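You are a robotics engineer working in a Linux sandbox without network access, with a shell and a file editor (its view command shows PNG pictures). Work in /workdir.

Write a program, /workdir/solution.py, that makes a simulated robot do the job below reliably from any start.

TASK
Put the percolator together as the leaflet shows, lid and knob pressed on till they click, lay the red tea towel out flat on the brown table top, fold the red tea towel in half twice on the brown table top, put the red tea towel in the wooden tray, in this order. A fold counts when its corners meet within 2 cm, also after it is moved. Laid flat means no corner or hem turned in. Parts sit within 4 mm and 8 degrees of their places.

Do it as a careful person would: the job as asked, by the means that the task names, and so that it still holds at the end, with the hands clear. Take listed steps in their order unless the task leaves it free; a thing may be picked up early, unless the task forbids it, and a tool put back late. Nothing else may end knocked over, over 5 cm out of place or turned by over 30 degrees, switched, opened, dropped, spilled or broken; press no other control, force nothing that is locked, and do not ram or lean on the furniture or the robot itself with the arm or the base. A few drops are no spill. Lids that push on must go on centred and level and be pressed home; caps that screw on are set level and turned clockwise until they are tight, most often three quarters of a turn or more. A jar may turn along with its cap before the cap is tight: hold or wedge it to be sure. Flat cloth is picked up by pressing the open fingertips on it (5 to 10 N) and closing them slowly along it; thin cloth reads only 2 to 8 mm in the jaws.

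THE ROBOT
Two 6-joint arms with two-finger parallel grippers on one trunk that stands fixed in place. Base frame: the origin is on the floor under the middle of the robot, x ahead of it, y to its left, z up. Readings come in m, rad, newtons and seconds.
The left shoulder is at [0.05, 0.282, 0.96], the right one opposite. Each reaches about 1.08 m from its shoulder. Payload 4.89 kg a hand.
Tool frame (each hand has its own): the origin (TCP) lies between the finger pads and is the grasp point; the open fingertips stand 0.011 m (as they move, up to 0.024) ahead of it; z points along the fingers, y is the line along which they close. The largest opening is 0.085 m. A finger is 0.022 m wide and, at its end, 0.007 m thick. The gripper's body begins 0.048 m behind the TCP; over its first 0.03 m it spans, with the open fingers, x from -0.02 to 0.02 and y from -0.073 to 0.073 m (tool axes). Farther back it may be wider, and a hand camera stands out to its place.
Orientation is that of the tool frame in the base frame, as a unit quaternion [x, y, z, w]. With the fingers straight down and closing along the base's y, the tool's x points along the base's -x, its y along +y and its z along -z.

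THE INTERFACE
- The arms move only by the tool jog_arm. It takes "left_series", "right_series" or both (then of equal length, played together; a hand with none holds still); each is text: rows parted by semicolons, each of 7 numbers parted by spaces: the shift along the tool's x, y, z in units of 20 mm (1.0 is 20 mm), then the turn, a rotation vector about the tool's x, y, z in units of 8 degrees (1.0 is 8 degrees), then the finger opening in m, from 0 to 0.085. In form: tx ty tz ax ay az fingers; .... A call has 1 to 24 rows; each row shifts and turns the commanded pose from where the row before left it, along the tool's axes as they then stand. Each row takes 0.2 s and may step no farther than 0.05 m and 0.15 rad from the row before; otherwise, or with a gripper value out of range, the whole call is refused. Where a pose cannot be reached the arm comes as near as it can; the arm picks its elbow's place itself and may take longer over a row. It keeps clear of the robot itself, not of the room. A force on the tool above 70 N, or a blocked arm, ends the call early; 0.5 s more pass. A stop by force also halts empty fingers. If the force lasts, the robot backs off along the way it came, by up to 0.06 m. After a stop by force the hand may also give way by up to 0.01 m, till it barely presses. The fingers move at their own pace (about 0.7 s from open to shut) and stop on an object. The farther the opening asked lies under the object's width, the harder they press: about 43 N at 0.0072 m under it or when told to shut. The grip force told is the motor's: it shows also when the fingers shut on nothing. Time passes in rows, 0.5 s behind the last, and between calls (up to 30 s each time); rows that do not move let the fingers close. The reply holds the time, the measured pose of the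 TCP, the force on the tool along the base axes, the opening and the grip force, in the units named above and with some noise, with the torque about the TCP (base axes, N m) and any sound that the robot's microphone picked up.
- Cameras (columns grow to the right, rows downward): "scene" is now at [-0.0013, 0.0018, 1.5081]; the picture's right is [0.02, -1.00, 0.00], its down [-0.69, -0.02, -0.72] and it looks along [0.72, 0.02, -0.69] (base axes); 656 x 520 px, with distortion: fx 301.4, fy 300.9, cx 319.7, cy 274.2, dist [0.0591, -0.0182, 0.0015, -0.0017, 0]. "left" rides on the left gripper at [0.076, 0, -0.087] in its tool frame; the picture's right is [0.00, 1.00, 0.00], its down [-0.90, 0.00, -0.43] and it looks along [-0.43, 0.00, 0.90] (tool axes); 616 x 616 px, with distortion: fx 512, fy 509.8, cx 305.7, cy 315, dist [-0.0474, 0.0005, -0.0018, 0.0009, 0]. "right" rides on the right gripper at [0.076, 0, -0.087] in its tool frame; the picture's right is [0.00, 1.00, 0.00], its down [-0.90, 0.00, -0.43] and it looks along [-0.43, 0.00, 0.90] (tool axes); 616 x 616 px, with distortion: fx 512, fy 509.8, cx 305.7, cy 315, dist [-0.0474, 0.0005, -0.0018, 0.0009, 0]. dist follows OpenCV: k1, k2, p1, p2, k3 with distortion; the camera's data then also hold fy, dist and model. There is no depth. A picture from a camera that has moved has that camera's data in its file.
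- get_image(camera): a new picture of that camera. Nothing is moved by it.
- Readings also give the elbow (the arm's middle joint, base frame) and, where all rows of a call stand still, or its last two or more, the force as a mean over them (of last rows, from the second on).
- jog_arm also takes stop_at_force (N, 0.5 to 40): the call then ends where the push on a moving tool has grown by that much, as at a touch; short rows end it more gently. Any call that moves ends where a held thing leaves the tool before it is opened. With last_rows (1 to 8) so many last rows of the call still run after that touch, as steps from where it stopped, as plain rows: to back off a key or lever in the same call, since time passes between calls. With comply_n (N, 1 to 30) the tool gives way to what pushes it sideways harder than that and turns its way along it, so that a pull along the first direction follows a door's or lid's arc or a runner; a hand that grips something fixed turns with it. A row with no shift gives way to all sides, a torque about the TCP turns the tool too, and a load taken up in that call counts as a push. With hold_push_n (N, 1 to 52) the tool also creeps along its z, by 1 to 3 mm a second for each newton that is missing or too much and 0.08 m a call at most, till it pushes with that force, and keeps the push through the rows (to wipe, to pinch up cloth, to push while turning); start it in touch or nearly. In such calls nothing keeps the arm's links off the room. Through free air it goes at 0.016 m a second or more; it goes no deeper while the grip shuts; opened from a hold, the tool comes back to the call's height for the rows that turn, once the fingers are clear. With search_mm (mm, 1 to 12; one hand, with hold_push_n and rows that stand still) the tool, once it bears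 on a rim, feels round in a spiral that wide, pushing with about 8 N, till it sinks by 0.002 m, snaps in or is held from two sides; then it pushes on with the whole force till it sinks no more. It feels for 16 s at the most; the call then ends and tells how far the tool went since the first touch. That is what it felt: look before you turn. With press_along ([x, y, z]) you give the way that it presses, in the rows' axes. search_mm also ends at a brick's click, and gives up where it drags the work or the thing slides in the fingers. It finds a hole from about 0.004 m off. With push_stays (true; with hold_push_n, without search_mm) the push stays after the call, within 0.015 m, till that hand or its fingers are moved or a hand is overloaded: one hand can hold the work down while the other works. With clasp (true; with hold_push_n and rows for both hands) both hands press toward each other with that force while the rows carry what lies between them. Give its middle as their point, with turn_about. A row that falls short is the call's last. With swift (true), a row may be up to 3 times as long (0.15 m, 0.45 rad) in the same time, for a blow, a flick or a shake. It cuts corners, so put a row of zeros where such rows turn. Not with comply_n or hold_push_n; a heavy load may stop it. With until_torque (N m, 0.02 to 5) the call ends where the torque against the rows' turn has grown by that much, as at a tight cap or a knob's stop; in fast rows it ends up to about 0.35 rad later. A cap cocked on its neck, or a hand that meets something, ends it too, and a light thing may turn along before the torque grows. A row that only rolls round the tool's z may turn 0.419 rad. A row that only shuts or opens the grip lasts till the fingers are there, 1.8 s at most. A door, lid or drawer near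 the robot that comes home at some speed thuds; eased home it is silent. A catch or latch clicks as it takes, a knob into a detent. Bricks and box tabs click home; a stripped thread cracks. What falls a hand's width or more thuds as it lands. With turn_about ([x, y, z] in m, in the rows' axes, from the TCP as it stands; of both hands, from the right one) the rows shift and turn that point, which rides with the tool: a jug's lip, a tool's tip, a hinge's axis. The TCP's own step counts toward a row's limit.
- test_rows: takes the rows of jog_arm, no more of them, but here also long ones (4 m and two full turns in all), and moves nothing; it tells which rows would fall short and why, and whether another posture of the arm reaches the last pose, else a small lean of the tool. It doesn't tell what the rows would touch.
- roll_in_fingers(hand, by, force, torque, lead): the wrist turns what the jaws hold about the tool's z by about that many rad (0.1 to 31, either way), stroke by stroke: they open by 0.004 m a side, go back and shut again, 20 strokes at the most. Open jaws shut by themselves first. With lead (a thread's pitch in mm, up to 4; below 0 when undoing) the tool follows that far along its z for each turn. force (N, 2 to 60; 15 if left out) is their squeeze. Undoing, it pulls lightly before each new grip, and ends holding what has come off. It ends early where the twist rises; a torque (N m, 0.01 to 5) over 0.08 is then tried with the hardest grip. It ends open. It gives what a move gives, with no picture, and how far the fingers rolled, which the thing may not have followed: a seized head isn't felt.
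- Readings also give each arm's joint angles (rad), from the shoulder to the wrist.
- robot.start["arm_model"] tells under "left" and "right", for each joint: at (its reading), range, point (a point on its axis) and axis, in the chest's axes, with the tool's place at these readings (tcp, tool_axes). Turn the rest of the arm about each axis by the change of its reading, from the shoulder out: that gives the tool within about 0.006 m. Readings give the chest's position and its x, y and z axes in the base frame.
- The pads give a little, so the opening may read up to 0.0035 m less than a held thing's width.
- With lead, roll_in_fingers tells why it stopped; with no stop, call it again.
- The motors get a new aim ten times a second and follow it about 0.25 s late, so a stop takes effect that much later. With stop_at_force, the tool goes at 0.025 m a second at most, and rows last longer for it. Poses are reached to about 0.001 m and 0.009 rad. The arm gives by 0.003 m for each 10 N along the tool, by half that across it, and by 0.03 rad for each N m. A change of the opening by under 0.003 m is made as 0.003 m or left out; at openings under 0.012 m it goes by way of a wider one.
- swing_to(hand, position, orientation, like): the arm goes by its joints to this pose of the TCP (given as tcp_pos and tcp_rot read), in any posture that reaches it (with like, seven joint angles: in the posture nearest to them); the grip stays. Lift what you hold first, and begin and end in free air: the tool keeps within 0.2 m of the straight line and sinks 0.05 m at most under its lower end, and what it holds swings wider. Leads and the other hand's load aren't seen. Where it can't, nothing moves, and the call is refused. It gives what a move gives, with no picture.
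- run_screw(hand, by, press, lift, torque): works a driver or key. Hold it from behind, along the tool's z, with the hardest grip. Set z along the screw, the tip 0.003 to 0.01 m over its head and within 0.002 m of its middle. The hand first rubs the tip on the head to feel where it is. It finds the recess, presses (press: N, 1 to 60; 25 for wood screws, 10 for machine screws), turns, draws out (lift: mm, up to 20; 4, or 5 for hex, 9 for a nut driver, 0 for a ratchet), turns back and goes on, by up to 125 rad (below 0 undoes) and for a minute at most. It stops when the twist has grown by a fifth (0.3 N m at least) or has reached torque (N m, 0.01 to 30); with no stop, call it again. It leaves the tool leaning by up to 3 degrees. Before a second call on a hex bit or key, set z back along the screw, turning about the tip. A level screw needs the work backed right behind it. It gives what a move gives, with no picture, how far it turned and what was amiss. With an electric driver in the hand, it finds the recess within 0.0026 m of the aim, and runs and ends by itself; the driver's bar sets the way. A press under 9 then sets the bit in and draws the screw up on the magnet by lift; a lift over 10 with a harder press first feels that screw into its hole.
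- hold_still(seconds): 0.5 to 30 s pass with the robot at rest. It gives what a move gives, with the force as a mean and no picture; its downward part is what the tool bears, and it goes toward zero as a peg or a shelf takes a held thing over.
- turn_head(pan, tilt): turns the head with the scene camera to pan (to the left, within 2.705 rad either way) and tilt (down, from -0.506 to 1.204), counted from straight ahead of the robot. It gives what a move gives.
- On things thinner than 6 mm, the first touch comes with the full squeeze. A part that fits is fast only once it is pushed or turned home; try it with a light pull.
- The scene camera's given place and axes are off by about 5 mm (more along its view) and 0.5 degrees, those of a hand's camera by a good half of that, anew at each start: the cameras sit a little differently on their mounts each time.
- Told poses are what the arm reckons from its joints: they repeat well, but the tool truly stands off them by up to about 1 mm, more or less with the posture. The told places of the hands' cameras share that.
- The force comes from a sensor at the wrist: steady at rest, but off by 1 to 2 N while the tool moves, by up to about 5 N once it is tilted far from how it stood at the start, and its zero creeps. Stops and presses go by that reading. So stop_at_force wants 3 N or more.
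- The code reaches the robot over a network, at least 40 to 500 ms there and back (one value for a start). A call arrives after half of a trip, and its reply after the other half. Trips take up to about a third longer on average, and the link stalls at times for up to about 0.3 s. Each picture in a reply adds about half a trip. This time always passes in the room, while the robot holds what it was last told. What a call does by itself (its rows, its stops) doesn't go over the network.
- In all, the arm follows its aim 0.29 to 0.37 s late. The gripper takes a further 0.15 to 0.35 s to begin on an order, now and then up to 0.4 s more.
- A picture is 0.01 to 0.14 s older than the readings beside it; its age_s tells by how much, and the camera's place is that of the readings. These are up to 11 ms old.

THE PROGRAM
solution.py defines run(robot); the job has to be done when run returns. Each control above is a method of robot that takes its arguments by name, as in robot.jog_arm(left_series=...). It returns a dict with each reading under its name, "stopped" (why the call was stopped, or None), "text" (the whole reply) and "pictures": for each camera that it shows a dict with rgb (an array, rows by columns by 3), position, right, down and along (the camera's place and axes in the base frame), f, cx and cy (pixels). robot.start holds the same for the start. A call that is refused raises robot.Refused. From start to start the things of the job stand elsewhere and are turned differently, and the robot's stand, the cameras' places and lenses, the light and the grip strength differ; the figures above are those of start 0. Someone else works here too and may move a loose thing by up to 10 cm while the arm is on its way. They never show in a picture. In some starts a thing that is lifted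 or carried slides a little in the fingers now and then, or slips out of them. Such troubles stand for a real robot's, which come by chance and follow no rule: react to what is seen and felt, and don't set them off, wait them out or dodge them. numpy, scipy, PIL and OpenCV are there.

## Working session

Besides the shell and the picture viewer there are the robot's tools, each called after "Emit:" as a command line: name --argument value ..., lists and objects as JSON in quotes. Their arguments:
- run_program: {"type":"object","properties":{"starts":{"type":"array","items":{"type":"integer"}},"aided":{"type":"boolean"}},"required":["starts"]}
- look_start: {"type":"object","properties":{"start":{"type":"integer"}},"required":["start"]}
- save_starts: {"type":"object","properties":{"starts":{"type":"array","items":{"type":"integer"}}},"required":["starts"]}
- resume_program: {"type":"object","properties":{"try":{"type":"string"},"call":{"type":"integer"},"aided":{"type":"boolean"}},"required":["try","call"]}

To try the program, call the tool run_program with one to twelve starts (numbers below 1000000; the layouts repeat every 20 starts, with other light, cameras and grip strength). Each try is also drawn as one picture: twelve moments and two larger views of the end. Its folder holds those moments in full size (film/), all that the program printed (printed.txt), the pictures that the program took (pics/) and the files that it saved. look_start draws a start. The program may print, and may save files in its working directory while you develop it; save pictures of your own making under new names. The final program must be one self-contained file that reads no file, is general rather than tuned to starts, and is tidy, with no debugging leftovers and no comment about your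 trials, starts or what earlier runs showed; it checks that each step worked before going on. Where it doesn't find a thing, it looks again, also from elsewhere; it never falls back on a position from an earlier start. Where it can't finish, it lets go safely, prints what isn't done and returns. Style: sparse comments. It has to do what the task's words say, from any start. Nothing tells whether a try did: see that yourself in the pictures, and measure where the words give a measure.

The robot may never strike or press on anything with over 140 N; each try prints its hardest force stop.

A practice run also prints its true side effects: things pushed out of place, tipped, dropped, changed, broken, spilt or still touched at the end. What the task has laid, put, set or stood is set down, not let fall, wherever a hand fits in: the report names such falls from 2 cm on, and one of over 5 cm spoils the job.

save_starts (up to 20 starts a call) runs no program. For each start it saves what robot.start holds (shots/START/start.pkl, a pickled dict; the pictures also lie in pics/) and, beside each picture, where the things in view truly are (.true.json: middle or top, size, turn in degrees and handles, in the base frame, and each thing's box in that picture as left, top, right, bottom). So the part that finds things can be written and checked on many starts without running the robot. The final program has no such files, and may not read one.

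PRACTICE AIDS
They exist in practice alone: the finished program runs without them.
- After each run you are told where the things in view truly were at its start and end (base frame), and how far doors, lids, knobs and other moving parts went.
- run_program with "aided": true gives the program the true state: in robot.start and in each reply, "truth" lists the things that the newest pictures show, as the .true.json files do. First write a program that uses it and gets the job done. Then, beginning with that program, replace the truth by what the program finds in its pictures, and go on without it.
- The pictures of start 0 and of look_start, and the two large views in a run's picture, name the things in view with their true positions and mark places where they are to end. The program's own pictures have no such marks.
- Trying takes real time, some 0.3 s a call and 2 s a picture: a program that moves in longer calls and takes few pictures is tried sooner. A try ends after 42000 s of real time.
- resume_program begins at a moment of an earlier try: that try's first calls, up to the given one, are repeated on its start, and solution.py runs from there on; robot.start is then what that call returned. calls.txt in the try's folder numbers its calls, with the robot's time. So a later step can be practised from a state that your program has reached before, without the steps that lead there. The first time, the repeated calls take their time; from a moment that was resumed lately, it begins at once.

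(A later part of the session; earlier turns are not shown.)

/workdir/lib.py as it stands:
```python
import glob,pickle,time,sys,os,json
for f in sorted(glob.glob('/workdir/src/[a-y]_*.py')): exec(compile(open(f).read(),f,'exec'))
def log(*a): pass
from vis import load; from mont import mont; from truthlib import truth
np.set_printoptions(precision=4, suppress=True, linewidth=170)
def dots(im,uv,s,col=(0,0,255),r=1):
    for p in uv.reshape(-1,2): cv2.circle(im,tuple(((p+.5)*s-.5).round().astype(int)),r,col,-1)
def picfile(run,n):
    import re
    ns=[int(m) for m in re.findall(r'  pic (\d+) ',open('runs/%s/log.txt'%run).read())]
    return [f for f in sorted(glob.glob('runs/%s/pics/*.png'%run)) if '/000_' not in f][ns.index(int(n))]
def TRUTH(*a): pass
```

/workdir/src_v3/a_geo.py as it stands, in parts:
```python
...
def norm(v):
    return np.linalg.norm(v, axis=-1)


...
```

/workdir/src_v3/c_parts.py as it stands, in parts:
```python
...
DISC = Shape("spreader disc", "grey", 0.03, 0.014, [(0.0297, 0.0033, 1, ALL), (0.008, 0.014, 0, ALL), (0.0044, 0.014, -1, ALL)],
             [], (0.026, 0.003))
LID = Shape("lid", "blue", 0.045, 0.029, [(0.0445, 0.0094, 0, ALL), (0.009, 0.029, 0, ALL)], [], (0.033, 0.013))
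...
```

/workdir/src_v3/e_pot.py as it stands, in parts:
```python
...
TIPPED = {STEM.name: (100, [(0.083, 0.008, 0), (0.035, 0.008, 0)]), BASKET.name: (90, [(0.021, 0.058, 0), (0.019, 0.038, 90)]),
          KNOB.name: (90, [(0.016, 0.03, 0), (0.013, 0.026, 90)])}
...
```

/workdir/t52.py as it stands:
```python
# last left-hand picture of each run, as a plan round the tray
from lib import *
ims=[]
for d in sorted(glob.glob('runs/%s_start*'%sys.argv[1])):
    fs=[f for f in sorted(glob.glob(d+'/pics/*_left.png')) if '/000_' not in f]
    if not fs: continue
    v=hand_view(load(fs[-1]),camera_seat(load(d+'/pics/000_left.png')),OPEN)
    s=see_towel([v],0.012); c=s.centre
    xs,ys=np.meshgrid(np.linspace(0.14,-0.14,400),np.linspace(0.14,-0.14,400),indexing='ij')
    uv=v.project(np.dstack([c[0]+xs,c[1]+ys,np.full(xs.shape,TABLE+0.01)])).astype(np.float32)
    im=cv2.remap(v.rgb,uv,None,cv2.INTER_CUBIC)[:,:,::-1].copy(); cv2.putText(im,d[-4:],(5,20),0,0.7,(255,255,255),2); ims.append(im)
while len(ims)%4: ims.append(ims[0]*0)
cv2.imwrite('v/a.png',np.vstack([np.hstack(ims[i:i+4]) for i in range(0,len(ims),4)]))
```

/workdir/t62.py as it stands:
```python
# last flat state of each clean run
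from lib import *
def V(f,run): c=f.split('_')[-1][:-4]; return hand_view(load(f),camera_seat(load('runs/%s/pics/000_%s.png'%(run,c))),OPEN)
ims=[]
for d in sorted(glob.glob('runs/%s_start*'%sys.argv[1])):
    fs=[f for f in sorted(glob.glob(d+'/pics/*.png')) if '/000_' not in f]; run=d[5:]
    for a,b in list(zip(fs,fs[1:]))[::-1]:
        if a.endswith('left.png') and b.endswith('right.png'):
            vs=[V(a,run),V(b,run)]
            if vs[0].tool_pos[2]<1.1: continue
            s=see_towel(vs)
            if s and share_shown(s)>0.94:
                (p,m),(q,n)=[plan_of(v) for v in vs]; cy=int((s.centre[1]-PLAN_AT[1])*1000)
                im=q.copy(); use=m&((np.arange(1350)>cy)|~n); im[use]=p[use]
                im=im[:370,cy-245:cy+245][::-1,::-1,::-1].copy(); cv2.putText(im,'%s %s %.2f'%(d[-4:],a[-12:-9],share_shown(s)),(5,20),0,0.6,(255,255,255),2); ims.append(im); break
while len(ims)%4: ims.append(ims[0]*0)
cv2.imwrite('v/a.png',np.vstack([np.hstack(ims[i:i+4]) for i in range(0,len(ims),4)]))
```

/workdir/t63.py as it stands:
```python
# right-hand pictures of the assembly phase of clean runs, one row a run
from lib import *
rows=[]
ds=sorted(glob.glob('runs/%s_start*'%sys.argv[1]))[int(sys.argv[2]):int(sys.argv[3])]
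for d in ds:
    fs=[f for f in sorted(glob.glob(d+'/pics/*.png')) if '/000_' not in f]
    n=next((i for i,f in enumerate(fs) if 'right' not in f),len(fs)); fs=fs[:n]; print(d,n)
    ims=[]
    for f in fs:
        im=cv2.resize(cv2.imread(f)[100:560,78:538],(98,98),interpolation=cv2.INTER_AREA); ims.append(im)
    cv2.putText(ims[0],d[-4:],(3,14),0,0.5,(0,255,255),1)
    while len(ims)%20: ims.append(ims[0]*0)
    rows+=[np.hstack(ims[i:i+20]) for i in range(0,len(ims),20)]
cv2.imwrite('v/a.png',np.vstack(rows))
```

Emit:
run_program --starts '[1048,1049,1050,1051,1052,1053,1054,1055,1056,1057,1058,1059]' --aided false

```text
start 1048: the program ran to its end; ended at 140 s after 92 calls; force stops 0; side effects: none; picture: runs/064_start1048/film.png
truly, at the start (base frame, m): percolator pot middle [0.866, -0.246, 0.802], turned -1.0 degrees; pump stem middle [0.714, -0.256, 0.798], turned -77.0 degrees; grounds basket middle [0.877, -0.37, 0.759], turned -123.0 degrees; spreader disc middle [0.79, -0.059, 0.747], turned 1.0 degrees; percolator lid middle [0.699, -0.406, 0.754], turned 78.0 degrees; lid knob middle [0.887, -0.125, 0.753], turned -153.0 degrees; red tea towel middle [0.833, 0.127, 0.758], its own corners [[0.733, 0.104, 0.741], [0.827, 0.166, 0.742], [0.99, 0.211, 0.741], [0.86, 0.016, 0.741]], 31% lying open; brown table top top [0.91, 0.1, 0.74], turned -90.0 degrees; wooden tray inside top [0.937, 0.469, 0.744], turned -72.0 degrees
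truly, at the end (base frame, m): percolator pot middle [0.866, -0.246, 0.802], turned -1.0 degrees; pump stem middle [0.864, -0.245, 0.802], turned -78.0 degrees; grounds basket middle [0.864, -0.245, 0.824], turned -147.0 degrees; spreader disc middle [0.864, -0.245, 0.85], turned 79.0 degrees; percolator lid middle [0.75, -0.464, 0.754], turned -163.0 degrees; lid knob middle [0.887, -0.125, 0.753], turned -153.0 degrees; red tea towel middle [0.833, 0.127, 0.758], its own corners [[0.733, 0.104, 0.741], [0.827, 0.166, 0.742], [0.99, 0.211, 0.741], [0.86, 0.016, 0.741]], 31% lying open; brown table top top [0.91, 0.1, 0.74], turned -90.0 degrees; wooden tray inside top [0.937, 0.469, 0.744], turned -72.0 degrees; leaflet middle [1.096, -0.299, 0.873], turned -83.0 degrees
Stopped: the lid was not found. Not done: the percolator is put together; the towel lies folded in the tray; the percolator is back in its place.

start 1049: the program ran to its end; ended at 644 s after 316 calls; force stops 0; side effects: none; picture: runs/064_start1049/film.png
truly, at the start (base frame, m): percolator pot middle [0.875, -0.143, 0.802], turned 93.0 degrees; pump stem middle [0.672, -0.382, 0.798], turned 155.0 degrees; grounds basket middle [0.832, -0.284, 0.759], turned -178.0 degrees; spreader disc middle [0.722, -0.273, 0.747], turned -79.0 degrees; percolator lid middle [0.872, -0.426, 0.754], turned -130.0 degrees; lid knob middle [0.746, -0.072, 0.753], turned 176.0 degrees; red tea towel middle [0.894, 0.124, 0.76], its own corners [[0.819, 0.128, 0.741], [0.908, 0.166, 0.742], [1.039, 0.19, 0.741], [0.897, 0.03, 0.741]], 25% lying open; brown table top top [0.91, 0.1, 0.74], turned -90.0 degrees; wooden tray inside top [0.867, 0.333, 0.744], turned -89.0 degrees
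truly, at the end (base frame, m): percolator pot middle [0.876, -0.144, 0.802], turned 92.0 degrees; percolator lid middle [0.876, -0.147, 0.873], turned -112.0 degrees; lid knob middle [0.876, -0.147, 0.89], turned 137.0 degrees; red tea towel middle [0.864, 0.339, 0.748], its own corners [[0.772, 0.411, 0.752], [0.767, 0.409, 0.748], [0.771, 0.412, 0.745], [0.771, 0.406, 0.752]], 26% lying open; brown table top top [0.91, 0.1, 0.74], turned -90.0 degrees; wooden tray inside top [0.867, 0.333, 0.744], turned -89.0 degrees; leaflet middle [1.119, -0.299, 0.873], turned -88.0 degrees
Done.

start 1050: the program ran to its end; ended at 765 s after 339 calls; force stops 0; side effects: none; picture: runs/064_start1050/film.png
truly, at the start (base frame, m): percolator pot middle [0.887, -0.207, 0.802], turned -3.0 degrees; pump stem middle [0.816, -0.076, 0.798], turned 41.0 degrees; grounds basket middle [0.921, -0.438, 0.759], turned 163.0 degrees; spreader disc middle [0.681, -0.078, 0.747], turned -161.0 degrees; percolator lid middle [0.679, -0.288, 0.754], turned -84.0 degrees; lid knob middle [0.66, -0.195, 0.753], turned -176.0 degrees; red tea towel middle [0.923, 0.129, 0.759], its own corners [[0.844, 0.139, 0.741], [0.94, 0.171, 0.741], [1.074, 0.174, 0.741], [0.934, -0.001, 0.741]], 27% lying open; brown table top top [0.91, 0.1, 0.74], turned -90.0 degrees; wooden tray inside top [0.936, 0.412, 0.744], turned -119.0 degrees
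truly, at the end (base frame, m): percolator pot middle [0.888, -0.207, 0.802], turned -3.0 degrees; percolator lid middle [0.886, -0.207, 0.873], turned -82.0 degrees; lid knob middle [0.886, -0.207, 0.89], turned 179.0 degrees; red tea towel middle [0.921, 0.415, 0.749], its own corners [[0.868, 0.516, 0.745], [0.873, 0.521, 0.752], [0.873, 0.526, 0.751], [0.866, 0.518, 0.75]], 27% lying open; brown table top top [0.91, 0.1, 0.74], turned -90.0 degrees; wooden tray inside top [0.936, 0.412, 0.744], turned -119.0 degrees; leaflet middle [1.109, -0.309, 0.873], turned -90.0 degrees
Done.

start 1051: the program ran to its end; ended at 644 s after 297 calls; force stops 0; side effects: none; picture: runs/064_start1051/film.png
truly, at the start (base frame, m): percolator pot middle [0.921, -0.179, 0.802], turned -97.0 degrees; pump stem middle [0.909, -0.452, 0.798], turned 116.0 degrees; grounds basket middle [0.693, -0.081, 0.759], turned 110.0 degrees; spreader disc middle [0.773, -0.213, 0.747], turned 10.0 degrees; percolator lid middle [0.697, -0.339, 0.754], turned 51.0 degrees; lid knob middle [0.869, -0.349, 0.753], turned -65.0 degrees; red tea towel middle [0.848, 0.126, 0.759], its own corners [[0.757, 0.124, 0.742], [0.832, 0.183, 0.741], [0.994, 0.192, 0.741], [0.831, 0.051, 0.742]], 27% lying open; wooden tray inside top [0.825, 0.487, 0.744], turned -70.0 degrees; wooden tray middle [0.825, 0.487, 0.755], turned -70.0 degrees
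truly, at the end (base frame, m): percolator pot middle [0.923, -0.179, 0.802], turned -97.0 degrees; percolator lid middle [0.923, -0.176, 0.873], turned 59.0 degrees; lid knob middle [0.923, -0.176, 0.89], turned -55.0 degrees; red tea towel middle [0.819, 0.49, 0.747], its own corners [[0.711, 0.522, 0.751], [0.706, 0.528, 0.746], [0.704, 0.529, 0.748], [0.707, 0.527, 0.749]], 27% lying open; brown table top top [0.91, 0.1, 0.74], turned -90.0 degrees; wooden tray inside top [0.825, 0.487, 0.744], turned -70.0 degrees; leaflet middle [1.112, -0.335, 0.873], turned -88.0 degrees; wooden tray middle [0.825, 0.487, 0.755], turned -70.0 degrees
Done.

start 1052: the program ran to its end; ended at 558 s after 281 calls; force stops 0; side effects: none; picture: runs/064_start1052/film.png
truly, at the start (base frame, m): percolator pot middle [0.906, -0.162, 0.802], turned -8.0 degrees; pump stem middle [0.942, -0.294, 0.798], turned 150.0 degrees; grounds basket middle [0.794, -0.286, 0.759], turned 161.0 degrees; spreader disc middle [0.751, -0.18, 0.747], turned -73.0 degrees; percolator lid middle [0.683, -0.287, 0.754], turned -166.0 degrees; lid knob middle [0.848, -0.389, 0.753], turned 48.0 degrees; red tea towel middle [0.842, 0.127, 0.758], its own corners [[0.746, 0.125, 0.744], [0.837, 0.179, 0.747], [0.995, 0.202, 0.741], [0.849, 0.03, 0.742]], 30% lying open; wooden tray inside top [0.938, 0.429, 0.744], turned -63.0 degrees
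truly, at the end (base frame, m): percolator pot middle [0.905, -0.16, 0.802], turned -8.0 degrees; percolator lid middle [0.902, -0.16, 0.873], turned -161.0 degrees; lid knob middle [0.902, -0.16, 0.89], turned 63.0 degrees; red tea towel middle [0.919, 0.426, 0.748], its own corners [[0.804, 0.444, 0.752], [0.802, 0.452, 0.747], [0.804, 0.447, 0.748], [0.802, 0.45, 0.75]], 27% lying open; brown table top top [0.91, 0.1, 0.74], turned -90.0 degrees; wooden tray inside top [0.938, 0.429, 0.744], turned -63.0 degrees; leaflet middle [1.111, -0.32, 0.873], turned -89.0 degrees
Done.

start 1053: the program ran to its end; ended at 740 s after 314 calls; force stops 0; side effects: none; picture: runs/064_start1053/film.png
truly, at the start (base frame, m): percolator pot middle [0.844, -0.103, 0.802], turned -6.0 degrees; pump stem middle [0.876, 0.006, 0.798], turned 115.0 degrees; grounds basket middle [0.672, -0.21, 0.759], turned -80.0 degrees; spreader disc middle [0.84, -0.289, 0.747], turned -16.0 degrees; percolator lid middle [0.677, -0.072, 0.754], turned 78.0 degrees; lid knob middle [0.695, -0.29, 0.753], turned -128.0 degrees; red tea towel middle [0.938, 0.18, 0.758], its own corners [[0.842, 0.189, 0.741], [0.946, 0.221, 0.741], [1.087, 0.255, 0.741], [0.928, 0.081, 0.741]], 31% lying open; brown table top top [0.91, 0.2, 0.74], turned -90.0 degrees; wooden tray inside top [0.823, 0.461, 0.744], turned -115.0 degrees; wooden tray middle [0.823, 0.461, 0.755], turned -115.0 degrees
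truly, at the end (base frame, m): percolator pot middle [0.845, -0.103, 0.802], turned -5.0 degrees; percolator lid middle [0.842, -0.103, 0.873], turned 72.0 degrees; lid knob middle [0.842, -0.103, 0.89], turned -115.0 degrees; red tea towel middle [0.817, 0.474, 0.748], its own corners [[0.759, 0.576, 0.749], [0.756, 0.578, 0.748], [0.758, 0.578, 0.745], [0.756, 0.57, 0.752]], 27% lying open; brown table top top [0.91, 0.2, 0.74], turned -90.0 degrees; wooden tray inside top [0.823, 0.461, 0.744], turned -115.0 degrees; leaflet middle [1.112, -0.25, 0.873], turned -90.0 degrees; wooden tray middle [0.823, 0.461, 0.755], turned -115.0 degrees
Done.

start 1054: the program ran to its end; ended at 723 s after 340 calls; force stops 0; side effects: none; picture: runs/064_start1054/film.png
truly, at the start (base frame, m): percolator pot middle [0.901, -0.19, 0.802], turned -12.0 degrees; pump stem middle [0.8, -0.059, 0.798], turned 68.0 degrees; grounds basket middle [0.863, -0.368, 0.759], turned 123.0 degrees; spreader disc middle [0.701, -0.041, 0.747], turned -87.0 degrees; percolator lid middle [0.709, -0.294, 0.754], turned -127.0 degrees; lid knob middle [0.875, -0.08, 0.753], turned -176.0 degrees; red tea towel middle [0.877, 0.115, 0.761], its own corners [[0.785, 0.114, 0.741], [0.883, 0.157, 0.745], [1.016, 0.194, 0.741], [0.861, 0.042, 0.741]], 25% lying open; brown table top top [0.91, 0.15, 0.74], turned -90.0 degrees; wooden tray inside top [0.841, 0.376, 0.744], turned -98.0 degrees; wooden tray middle [0.841, 0.376, 0.755], turned -98.0 degrees
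truly, at the end (base frame, m): percolator pot middle [0.902, -0.192, 0.802], turned -11.0 degrees; percolator lid middle [0.899, -0.191, 0.873], turned -121.0 degrees; lid knob middle [0.899, -0.191, 0.89], turned -122.0 degrees; red tea towel middle [0.838, 0.383, 0.748], its own corners [[0.757, 0.468, 0.745], [0.756, 0.461, 0.757], [0.758, 0.467, 0.753], [0.757, 0.468, 0.747]], 26% lying open; brown table top top [0.91, 0.15, 0.74], turned -90.0 degrees; wooden tray inside top [0.841, 0.376, 0.744], turned -98.0 degrees; leaflet middle [1.117, -0.298, 0.873], turned -91.0 degrees; wooden tray middle [0.841, 0.376, 0.755], turned -98.0 degrees
Done.

start 1055: the program ran to its end; ended at 643 s after 310 calls; force stops 0; side effects: none; picture: runs/064_start1055/film.png
truly, at the start (base frame, m): percolator pot middle [0.802, -0.204, 0.802], turned 174.0 degrees; pump stem middle [0.657, 0.053, 0.798], turned -151.0 degrees; grounds basket middle [0.888, -0.45, 0.759], turned -70.0 degrees; spreader disc middle [0.685, -0.053, 0.747], turned 28.0 degrees; percolator lid middle [0.725, -0.394, 0.754], turned 33.0 degrees; lid knob middle [0.671, -0.207, 0.753], turned -172.0 degrees; red tea towel middle [0.901, 0.158, 0.759], its own corners [[0.801, 0.152, 0.741], [0.894, 0.202, 0.741], [1.053, 0.233, 0.741], [0.909, 0.085, 0.741]], 28% lying open; brown table top top [0.91, 0.1, 0.74], turned -90.0 degrees; wooden tray inside top [0.802, 0.432, 0.744], turned -86.0 degrees
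truly, at the end (base frame, m): percolator pot middle [0.803, -0.204, 0.802], turned 174.0 degrees; percolator lid middle [0.805, -0.204, 0.873], turned 47.0 degrees; lid knob middle [0.805, -0.204, 0.89], turned -176.0 degrees; red tea towel middle [0.802, 0.44, 0.748], its own corners [[0.703, 0.504, 0.745], [0.7, 0.497, 0.755], [0.699, 0.503, 0.748], [0.703, 0.504, 0.747]], 27% lying open; brown table top top [0.91, 0.1, 0.74], turned -90.0 degrees; wooden tray inside top [0.802, 0.432, 0.744], turned -86.0 degrees; leaflet middle [1.071, -0.315, 0.873], turned -91.0 degrees; wooden tray middle [0.802, 0.432, 0.755], turned -86.0 degrees
Done.

start 1056: the program ran to its end; ended at 691 s after 311 calls; force stops 0; side effects: none; picture: runs/064_start1056/film.png
truly, at the start (base frame, m): percolator pot middle [0.821, -0.121, 0.802], turned -7.0 degrees; pump stem middle [0.646, -0.084, 0.798], turned -56.0 degrees; grounds basket middle [0.794, -0.273, 0.759], turned 162.0 degrees; spreader disc middle [0.901, -0.367, 0.747], turned 55.0 degrees; percolator lid middle [0.67, -0.258, 0.754], turned -27.0 degrees; lid knob middle [0.769, -0.405, 0.753], turned 76.0 degrees; red tea towel middle [0.88, 0.064, 0.756], its own corners [[0.806, 0.121, 0.741], [0.907, 0.094, 0.743], [1.058, 0.054, 0.741], [0.842, -0.041, 0.741]], 31% lying open; brown table top top [0.91, 0.1, 0.74], turned -90.0 degrees; wooden tray inside top [0.894, 0.363, 0.744], turned -64.0 degrees; leaflet middle [1.063, -0.286, 0.873], turned -89.0 degrees
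truly, at the end (base frame, m): percolator pot middle [0.82, -0.124, 0.802], turned -6.0 degrees; percolator lid middle [0.818, -0.124, 0.873], turned -20.0 degrees; lid knob middle [0.818, -0.124, 0.89], turned 98.0 degrees; red tea towel middle [0.879, 0.364, 0.748], its own corners [[0.765, 0.39, 0.745], [0.766, 0.38, 0.752], [0.761, 0.388, 0.749], [0.761, 0.386, 0.747]], 27% lying open; brown table top top [0.91, 0.1, 0.74], turned -90.0 degrees; wooden tray inside top [0.894, 0.363, 0.744], turned -64.0 degrees; leaflet middle [1.063, -0.286, 0.873], turned -89.0 degrees
Done.

start 1057: the program ran to its end; ended at 529 s after 276 calls; force stops 0; side effects: none; picture: runs/064_start1057/film.png
truly, at the start (base frame, m): percolator pot middle [0.894, -0.135, 0.802], turned -147.0 degrees; pump stem middle [0.918, -0.358, 0.798], turned 56.0 degrees; grounds basket middle [0.71, -0.087, 0.759], turned -144.0 degrees; spreader disc middle [0.736, -0.246, 0.747], turned -51.0 degrees; percolator lid middle [0.677, -0.37, 0.754], turned 42.0 degrees; lid knob middle [0.899, -0.291, 0.753], turned -2.0 degrees; red tea towel middle [0.909, 0.109, 0.757], its own corners [[0.831, 0.133, 0.741], [0.924, 0.156, 0.741], [1.052, 0.149, 0.741], [0.969, -0.046, 0.741]], 30% lying open; brown table top top [0.91, 0.1, 0.74], turned -90.0 degrees; wooden tray inside top [0.823, 0.402, 0.744], turned -91.0 degrees
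truly, at the end (base frame, m): percolator pot middle [0.893, -0.133, 0.802], turned -147.0 degrees; percolator lid middle [0.895, -0.132, 0.873], turned 61.0 degrees; lid knob middle [0.895, -0.132, 0.89], turned 8.0 degrees; red tea towel middle [0.82, 0.409, 0.748], its own corners [[0.732, 0.48, 0.747], [0.727, 0.484, 0.75], [0.726, 0.476, 0.752], [0.727, 0.484, 0.745]], 26% lying open; brown table top top [0.91, 0.1, 0.74], turned -90.0 degrees; wooden tray inside top [0.823, 0.402, 0.744], turned -91.0 degrees; leaflet middle [1.122, -0.264, 0.873], turned -91.0 degrees; wooden tray middle [0.823, 0.402, 0.755], turned -91.0 degrees
Done.

start 1058: the program ran to its end; ended at 763 s after 362 calls; force stops 0; side effects: none; picture: runs/064_start1058/film.png
truly, at the start (base frame, m): percolator pot middle [0.899, -0.135, 0.802], turned 59.0 degrees; pump stem middle [0.892, -0.412, 0.798], turned -172.0 degrees; grounds basket middle [0.674, -0.03, 0.759], turned -79.0 degrees; spreader disc middle [0.752, -0.062, 0.747], turned 90.0 degrees; percolator lid middle [0.685, -0.275, 0.754], turned -60.0 degrees; lid knob middle [0.753, -0.142, 0.753], turned 94.0 degrees; red tea towel middle [0.848, 0.111, 0.759], its own corners [[0.775, 0.118, 0.741], [0.865, 0.155, 0.744], [0.99, 0.15, 0.741], [0.84, -0.001, 0.741]], 27% lying open; brown table top top [0.91, 0.1, 0.74], turned -90.0 degrees; wooden tray inside top [0.835, 0.462, 0.744], turned -103.0 degrees
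truly, at the end (base frame, m): percolator pot middle [0.897, -0.134, 0.802], turned 61.0 degrees; percolator lid middle [0.896, -0.136, 0.873], turned -53.0 degrees; lid knob middle [0.896, -0.136, 0.89], turned 93.0 degrees; red tea towel middle [0.832, 0.468, 0.748], its own corners [[0.757, 0.561, 0.745], [0.755, 0.553, 0.757], [0.758, 0.558, 0.75], [0.756, 0.56, 0.747]], 27% lying open; brown table top top [0.91, 0.1, 0.74], turned -90.0 degrees; wooden tray inside top [0.835, 0.462, 0.744], turned -103.0 degrees; leaflet middle [1.106, -0.295, 0.873], turned -88.0 degrees; wooden tray middle [0.835, 0.462, 0.755], turned -103.0 degrees
Done.

start 1059: the program ran to its end; ended at 890 s after 407 calls; force stops 0; side effects: none; picture: runs/064_start1059/film.png
truly, at the start (base frame, m): percolator pot middle [0.89, -0.126, 0.802], turned -76.0 degrees; pump stem middle [0.736, -0.314, 0.798], turned -31.0 degrees; grounds basket middle [0.647, -0.228, 0.759], turned 76.0 degrees; spreader disc middle [0.738, -0.066, 0.747], turned 42.0 degrees; percolator lid middle [0.903, -0.369, 0.754], turned 58.0 degrees; lid knob middle [0.816, -0.265, 0.753], turned 61.0 degrees; red tea towel middle [0.872, 0.203, 0.757], its own corners [[0.776, 0.202, 0.741], [0.86, 0.259, 0.743], [1.03, 0.262, 0.741], [0.875, 0.087, 0.741]], 31% lying open; brown table top top [0.91, 0.15, 0.74], turned -90.0 degrees; wooden tray inside top [0.9, 0.527, 0.744], turned -69.0 degrees; wooden tray middle [0.9, 0.527, 0.755], turned -69.0 degrees
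truly, at the end (base frame, m): percolator pot middle [0.889, -0.128, 0.802], turned -77.0 degrees; percolator lid middle [0.888, -0.125, 0.873], turned 74.0 degrees; lid knob middle [0.888, -0.125, 0.89], turned 67.0 degrees; red tea towel middle [0.884, 0.533, 0.748], its own corners [[0.771, 0.562, 0.748], [0.767, 0.559, 0.746], [0.767, 0.555, 0.745], [0.772, 0.559, 0.754]], 27% lying open; brown table top top [0.91, 0.15, 0.74], turned -90.0 degrees; wooden tray inside top [0.9, 0.527, 0.744], turned -69.0 degrees; leaflet middle [1.095, -0.299, 0.873], turned -87.0 degrees
Done.
```

```bash
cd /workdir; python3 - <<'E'
import numpy as np, itertools
C={1049:[[0.772, 0.411, 0.752], [0.767, 0.409, 0.748], [0.771, 0.412, 0.745], [0.771, 0.406, 0.752]],
1050:[[0.868, 0.516, 0.745], [0.873, 0.521, 0.752], [0.873, 0.526, 0.751], [0.866, 0.518, 0.75]],
1051:[[0.711, 0.522, 0.751], [0.706, 0.528, 0.746], [0.704, 0.529, 0.748], [0.707, 0.527, 0.749]],
1052:[[0.804, 0.444, 0.752], [0.802, 0.452, 0.747], [0.804, 0.447, 0.748], [0.802, 0.45, 0.75]],
1053:[[0.759, 0.576, 0.749], [0.756, 0.578, 0.748], [0.758, 0.578, 0.745], [0.756, 0.57, 0.752]],
1054:[[0.757, 0.468, 0.745], [0.756, 0.461, 0.757], [0.758, 0.467, 0.753], [0.757, 0.468, 0.747]],
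1055:[[0.703, 0.504, 0.745], [0.7, 0.497, 0.755], [0.699, 0.503, 0.748], [0.703, 0.504, 0.747]],
1056:[[0.765, 0.39, 0.745], [0.766, 0.38, 0.752], [0.761, 0.388, 0.749], [0.761, 0.386, 0.747]],
1057:[[0.732, 0.48, 0.747], [0.727, 0.484, 0.75], [0.726, 0.476, 0.752], [0.727, 0.484, 0.745]],
1058:[[0.757, 0.561, 0.745], [0.755, 0.553, 0.757], [0.758, 0.558, 0.75], [0.756, 0.56, 0.747]],
1059:[[0.771, 0.562, 0.748], [0.767, 0.559, 0.746], [0.767, 0.555, 0.745], [0.772, 0.559, 0.754]]}
for k,c in C.items():
    c=np.array(c); print(k, round(1000*max(np.linalg.norm(a-b) for a,b in itertools.combinations(c,2)),1))
E
python3 - <<'E'
import cv2,glob,numpy as np
fs=[f for f in sorted(glob.glob('/workdir/runs/064_start1048/pics/*.png')) if '/000_' not in f][-15:]
ims=[]
for f in fs:
    im=cv2.resize(cv2.imread(f),(380,380),interpolation=cv2.INTER_AREA); cv2.putText(im,f.split('/')[-1],(5,20),0,0.6,(0,255,255),2); ims.append(im)
while len(ims)%5: ims.append(ims[0]*0)
cv2.imwrite('/workdir/v/a.png',np.vstack([np.hstack(ims[i:i+5]) for i in range(0,len(ims),5)]))
E
sed -n 78,185p src/e_pot.py; tail -32 runs/064_start1048/calls.txt
```

```text
1049 9.2
1050 12.7
1051 10.3
1052 9.6
1053 10.8
1054 13.9
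1055 12.6
1056 12.2
1057 10.7
1058 14.6
1059 11.0

    def locate(self, view, shape, span=None):
        """Finds a thing on the table, anywhere or within span of its last place, and notes where it stands."""
        xs, ys = ((0.62, 1.05), (-0.6, 0.3)) if span is None else self.places[shape.name][:2, None] + [-span, span]
        lidded = shape is POT and LID in self.done
        found = find_on_table(view, LID if lidded else shape, xs, ys, LID_SEAT * lidded)
        log("locate", shape.name, span, found.foot, round(found.share, 2))
        if found.share < (0.64 if span is None else 0.58):
            return None
        self.places[shape.name] = at(found.foot)
        if shape is POT and span is None:
            self.spout = spout_heading(view, at(found.foot))
        return found.foot - UP * LID_SEAT * lidded

    def look_past_pot(self):
        return self.hand.look().without(pot_hull(self.places[POT.name]))

    def lookouts(self, shape):
        """Views of the table from one place after another, first of where this thing was."""
        spots = [(0.7, -0.3, 0), (0.83, -0.3, 10), (0.82, -0.05, 10), (0.7, -0.04, 0), (0.7, 0.14, 0), (0.7, -0.46, 0),
                 (0.84, -0.46, 10), (0.76, -0.18, 5)]
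        if shape.name in self.places:
            x, y = self.places[shape.name][:2]
            spots.insert(0, (np.clip(x - 0.03, 0.68, 0.84), y, 3))
        for x, y, lean in spots:
            self.travel(at((x, y), 0.31), tool(0, lean), OPEN if self.hand.asked > 0 else None)
            yield self.hand.look() if shape is POT else self.look_past_pot()

    def find(self, *missing):
        for view in self.lookouts(missing[0]):
            missing = [shape for shape in missing if self.locate(view, shape) is None]
            if not missing:
                return
        raise Trouble("the %s was not found standing on the table" % missing[0].name)

    def examine(self, shape, foot, axis, heights):
        """Looks from two sides at a part that seems to lie about there, and notes how it lies; False if it isn't there."""
        hand, views, middle = self.hand, [], foot + axis * shape.top / 2
        in_pot = norm(foot[:2] - self.places[POT.name][:2]) < 0.01
        for side in (-1, 1):
            self.travel(*hand.leaning(middle + [-0.06, 0.055 * side, 0.19], tool()), OPEN)
            views.append(hand.look() if in_pot else self.look_past_pot())
        for look in [STEM_TOP] if in_pot and shape is STEM else looks_of(shape):
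            found = find_fallen(views, look, *(foot[:2, None] + [-0.042, 0.042]), heights)
            log("examine", shape.name, found.foot, found.axis, round(np.degrees(np.arccos(found.axis[2]))), round(found.share, 2), TRUTH(shape))
            if found.share > look.least:
                break
        else:
            return False
        if shape.name in MOUTHS:
            if found.axis[2] < 0.7 and not in_pot:
                ahead = unit(found.axis[:2] * np.sign(found.axis[:2] @ toward(hand.bearing(middle))))
                self.travel(*hand.leaning(at(middle[:2] - 0.11 * ahead, 0.2), tool(heading(ahead), 12)))
                views.append(self.look_past_pot())
            found = right_way_round(views[-1], shape, found)
        self.places[shape.name] = at(found.foot)
        self.fallen = found if in_pot or found.foot[2] > TABLE + 0.004 or found.axis[2] < 0.99 else None
        return True

    def trace(self, shape):
        """Looks over the table for a part that the fingers have missed or lost; True if it is there."""
        for view in self.lookouts(shape):
            guesses = [find_on_table(view, shape, (FRONT, LEAFLET_X), (-0.6, 0.3))] + [
                find_fallen([view], look, (FRONT, LEAFLET_X - 0.06), (-0.55, 0.12), (0, 0.004), self.posts(shape)) for look in looks_of(shape)]
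            foot, axis, share = max(guesses, key=lambda guess: guess.share)
            log("fallen?", foot, axis, round(share, 2))
            if share > 0.55 and self.examine(shape, foot, axis, (0, 0.02)):
                return True
        return False

    def lies_askew(self, job, felt_home):
        """Whether a part that isn't on the table lies in the pot, but not in its place."""
        shape, pot = job.shape, self.places[POT.name]
        self.travel(at(pot, 0.21), tool(self.hand.bearing(pot), 10), job.opening)
        if self.seated(job):
            return False
        if self.examine(shape, at(pot, job.seat), UP, (job.seat - 0.002, 0.01 if shape is STEM else 0.15)):
            return self.fallen.axis[2] < 0.99 or norm(self.fallen.foot - at(pot, job.seat)) > 0.006
        if not felt_home:
            raise Trouble("the %s was not found" % shape.name)
        return False

    def held_at(self, job, foot, R, axis=UP):
        return foot + axis * (job.tips + tip_drop(tipped_to(axis).T @ R, job.grip))

    def plan(self, job, foot, axis):
        """The tool's axes for taking the part and for setting it in the pot."""
        hand, pot = self.hand, self.places[POT.name]
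        options = []
        for lean in (10, 18, 26, 34):
            for swing in (0, 20, -20, 40, -40, 60, -60, 80, -80, 100, -100):
                R = tipped_to(axis) @ tool(hand.bearing(foot) + swing, lean)
                grasp = self.held_at(job, foot, R, axis)
                gap = min(clearance(grasp + axis * h, R, job.opening, self.posts(job.shape)) for h in (0, 0.03, 0.06))
                if gap > -0.01:
                    options.append((lean / 10 + abs(swing) / 50 + 400 * max(0, 0.015 - gap), lean, grasp, R))
        for _, lean, grasp, R in sorted(options, key=lambda o: o[0]):
            over = tool(hand.bearing(pot), lean)
            if hand.reaches((grasp, R), (grasp + UP * 0.17, R), (self.held_at(job, pot + UP * (max(job.entry, 0.125) + 0.05), over), over)):
                return R, over
        raise Trouble("the %s is out of reach" % job.shape.name)

    def take(self, job):
        """Grips the part; gives the axes to carry it with and its pose in the tool, or None."""
        hand, shape = self.hand, job.shape
        fallen, self.fallen = self.fallen, None
        foot, axis = fallen[:2] if fallen else (self.places[shape.name], UP)
        R, over = self.plan(job, foot, axis)
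61 91.0 s jog_arm
62 93.9 s jog_arm
63 95.2 s jog_arm
64 97.5 s jog_arm
65 97.5 s get_image
66 100.5 s jog_arm
67 100.5 s get_image
68 103.3 s jog_arm
69 103.4 s get_image
70 106.5 s jog_arm
71 106.5 s get_image
72 108.2 s jog_arm
73 108.3 s get_image
74 113.2 s jog_arm
75 113.2 s get_image
76 115.7 s jog_arm
77 115.7 s get_image
78 118.5 s jog_arm
79 118.6 s get_image
80 123.2 s jog_arm
81 123.3 s get_image
82 126.3 s jog_arm
83 126.3 s get_image
84 129.6 s jog_arm
85 129.6 s get_image
86 133.0 s jog_arm
87 133.0 s get_image
88 135.0 s jog_arm
89 135.1 s get_image
90 136.8 s jog_arm
91 136.8 s get_image
92 139.7 s jog_arm
```

View /workdir/v/a.png

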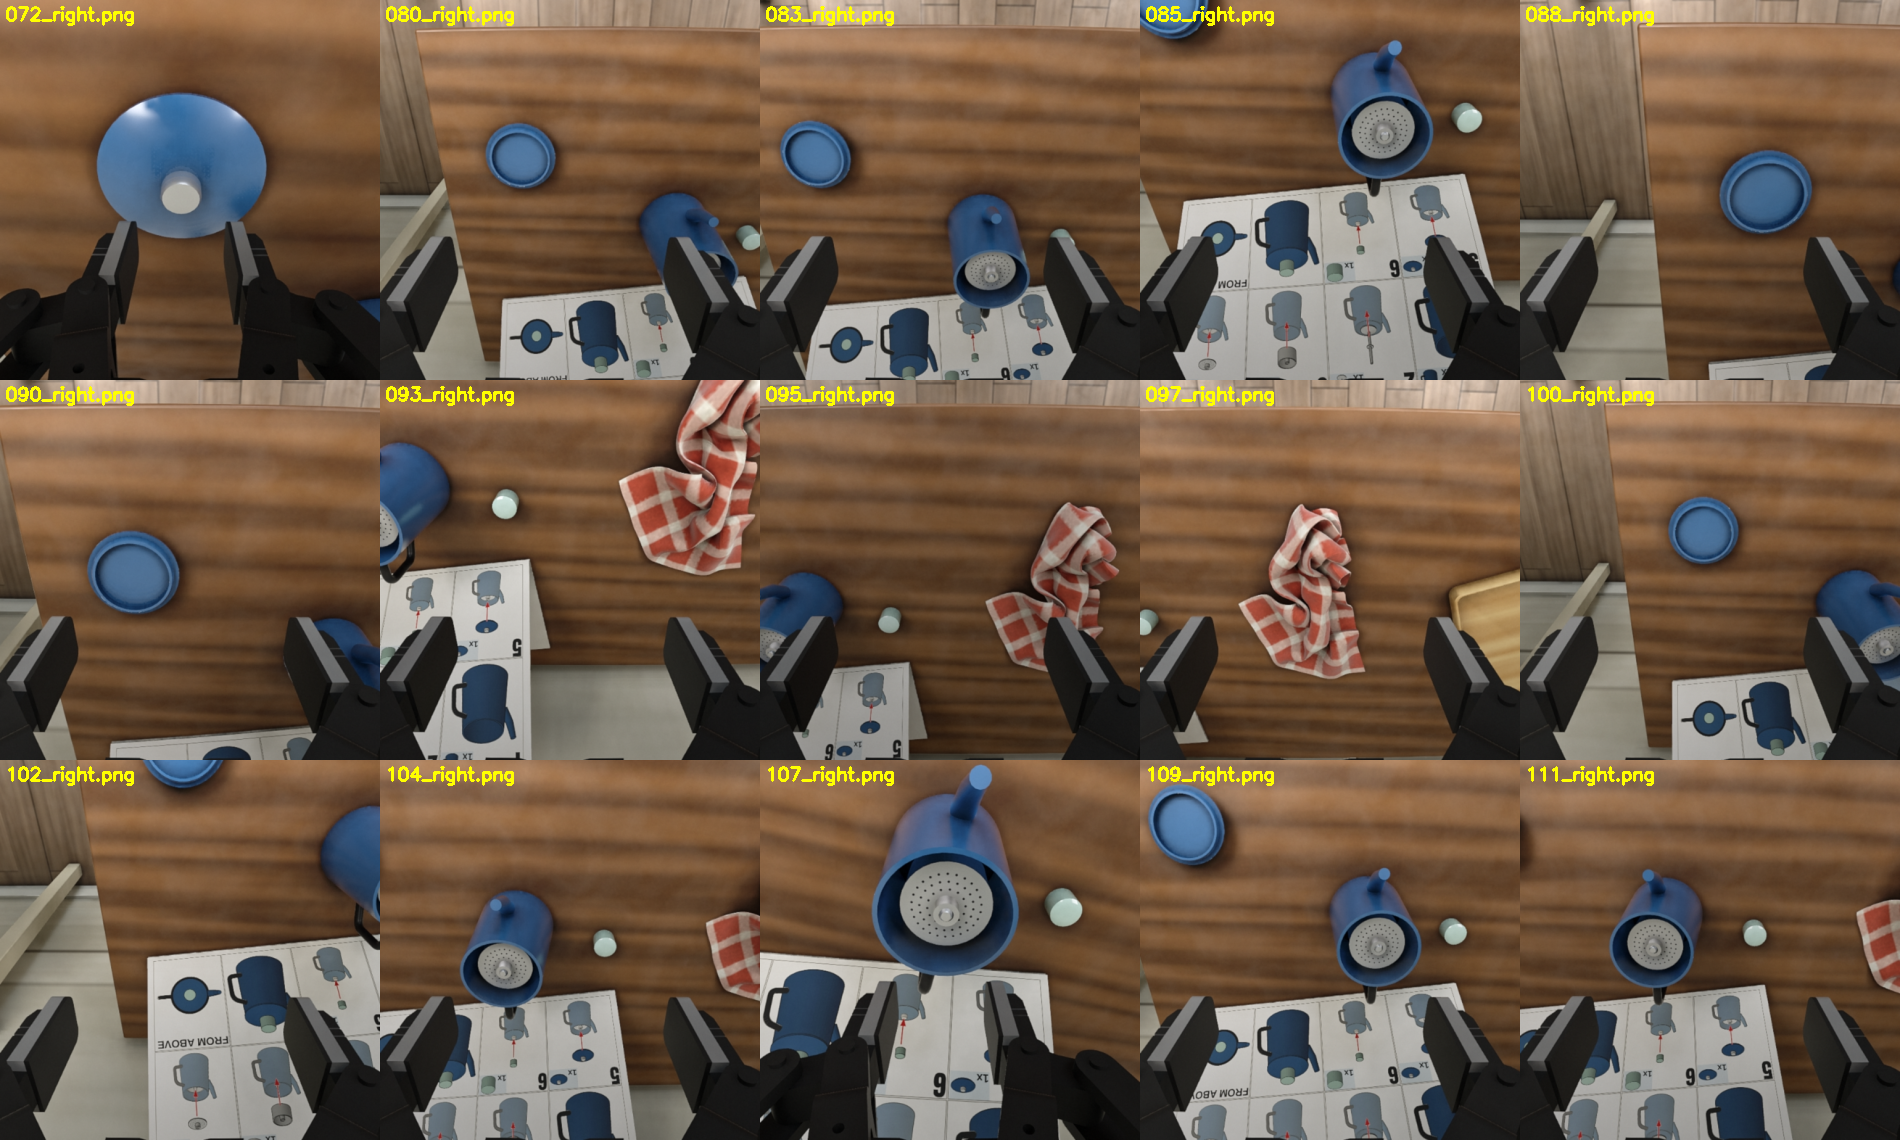

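```bash
cd /workdir && cp -r src src_v4
python3 t52.py 064 && cp v/a.png v/tray64.png; python3 t62.py 064 && cp v/a.png v/flat64.png; python3 t63.py 064 1 12 && cp v/a.png v/asm64.png
```

```text
runs/064_start1049 24
runs/064_start1050 20
runs/064_start1051 21
runs/064_start1052 20
runs/064_start1053 22
runs/064_start1054 23
runs/064_start1055 23
runs/064_start1056 23
runs/064_start1057 21
runs/064_start1058 27
runs/064_start1059 21
```

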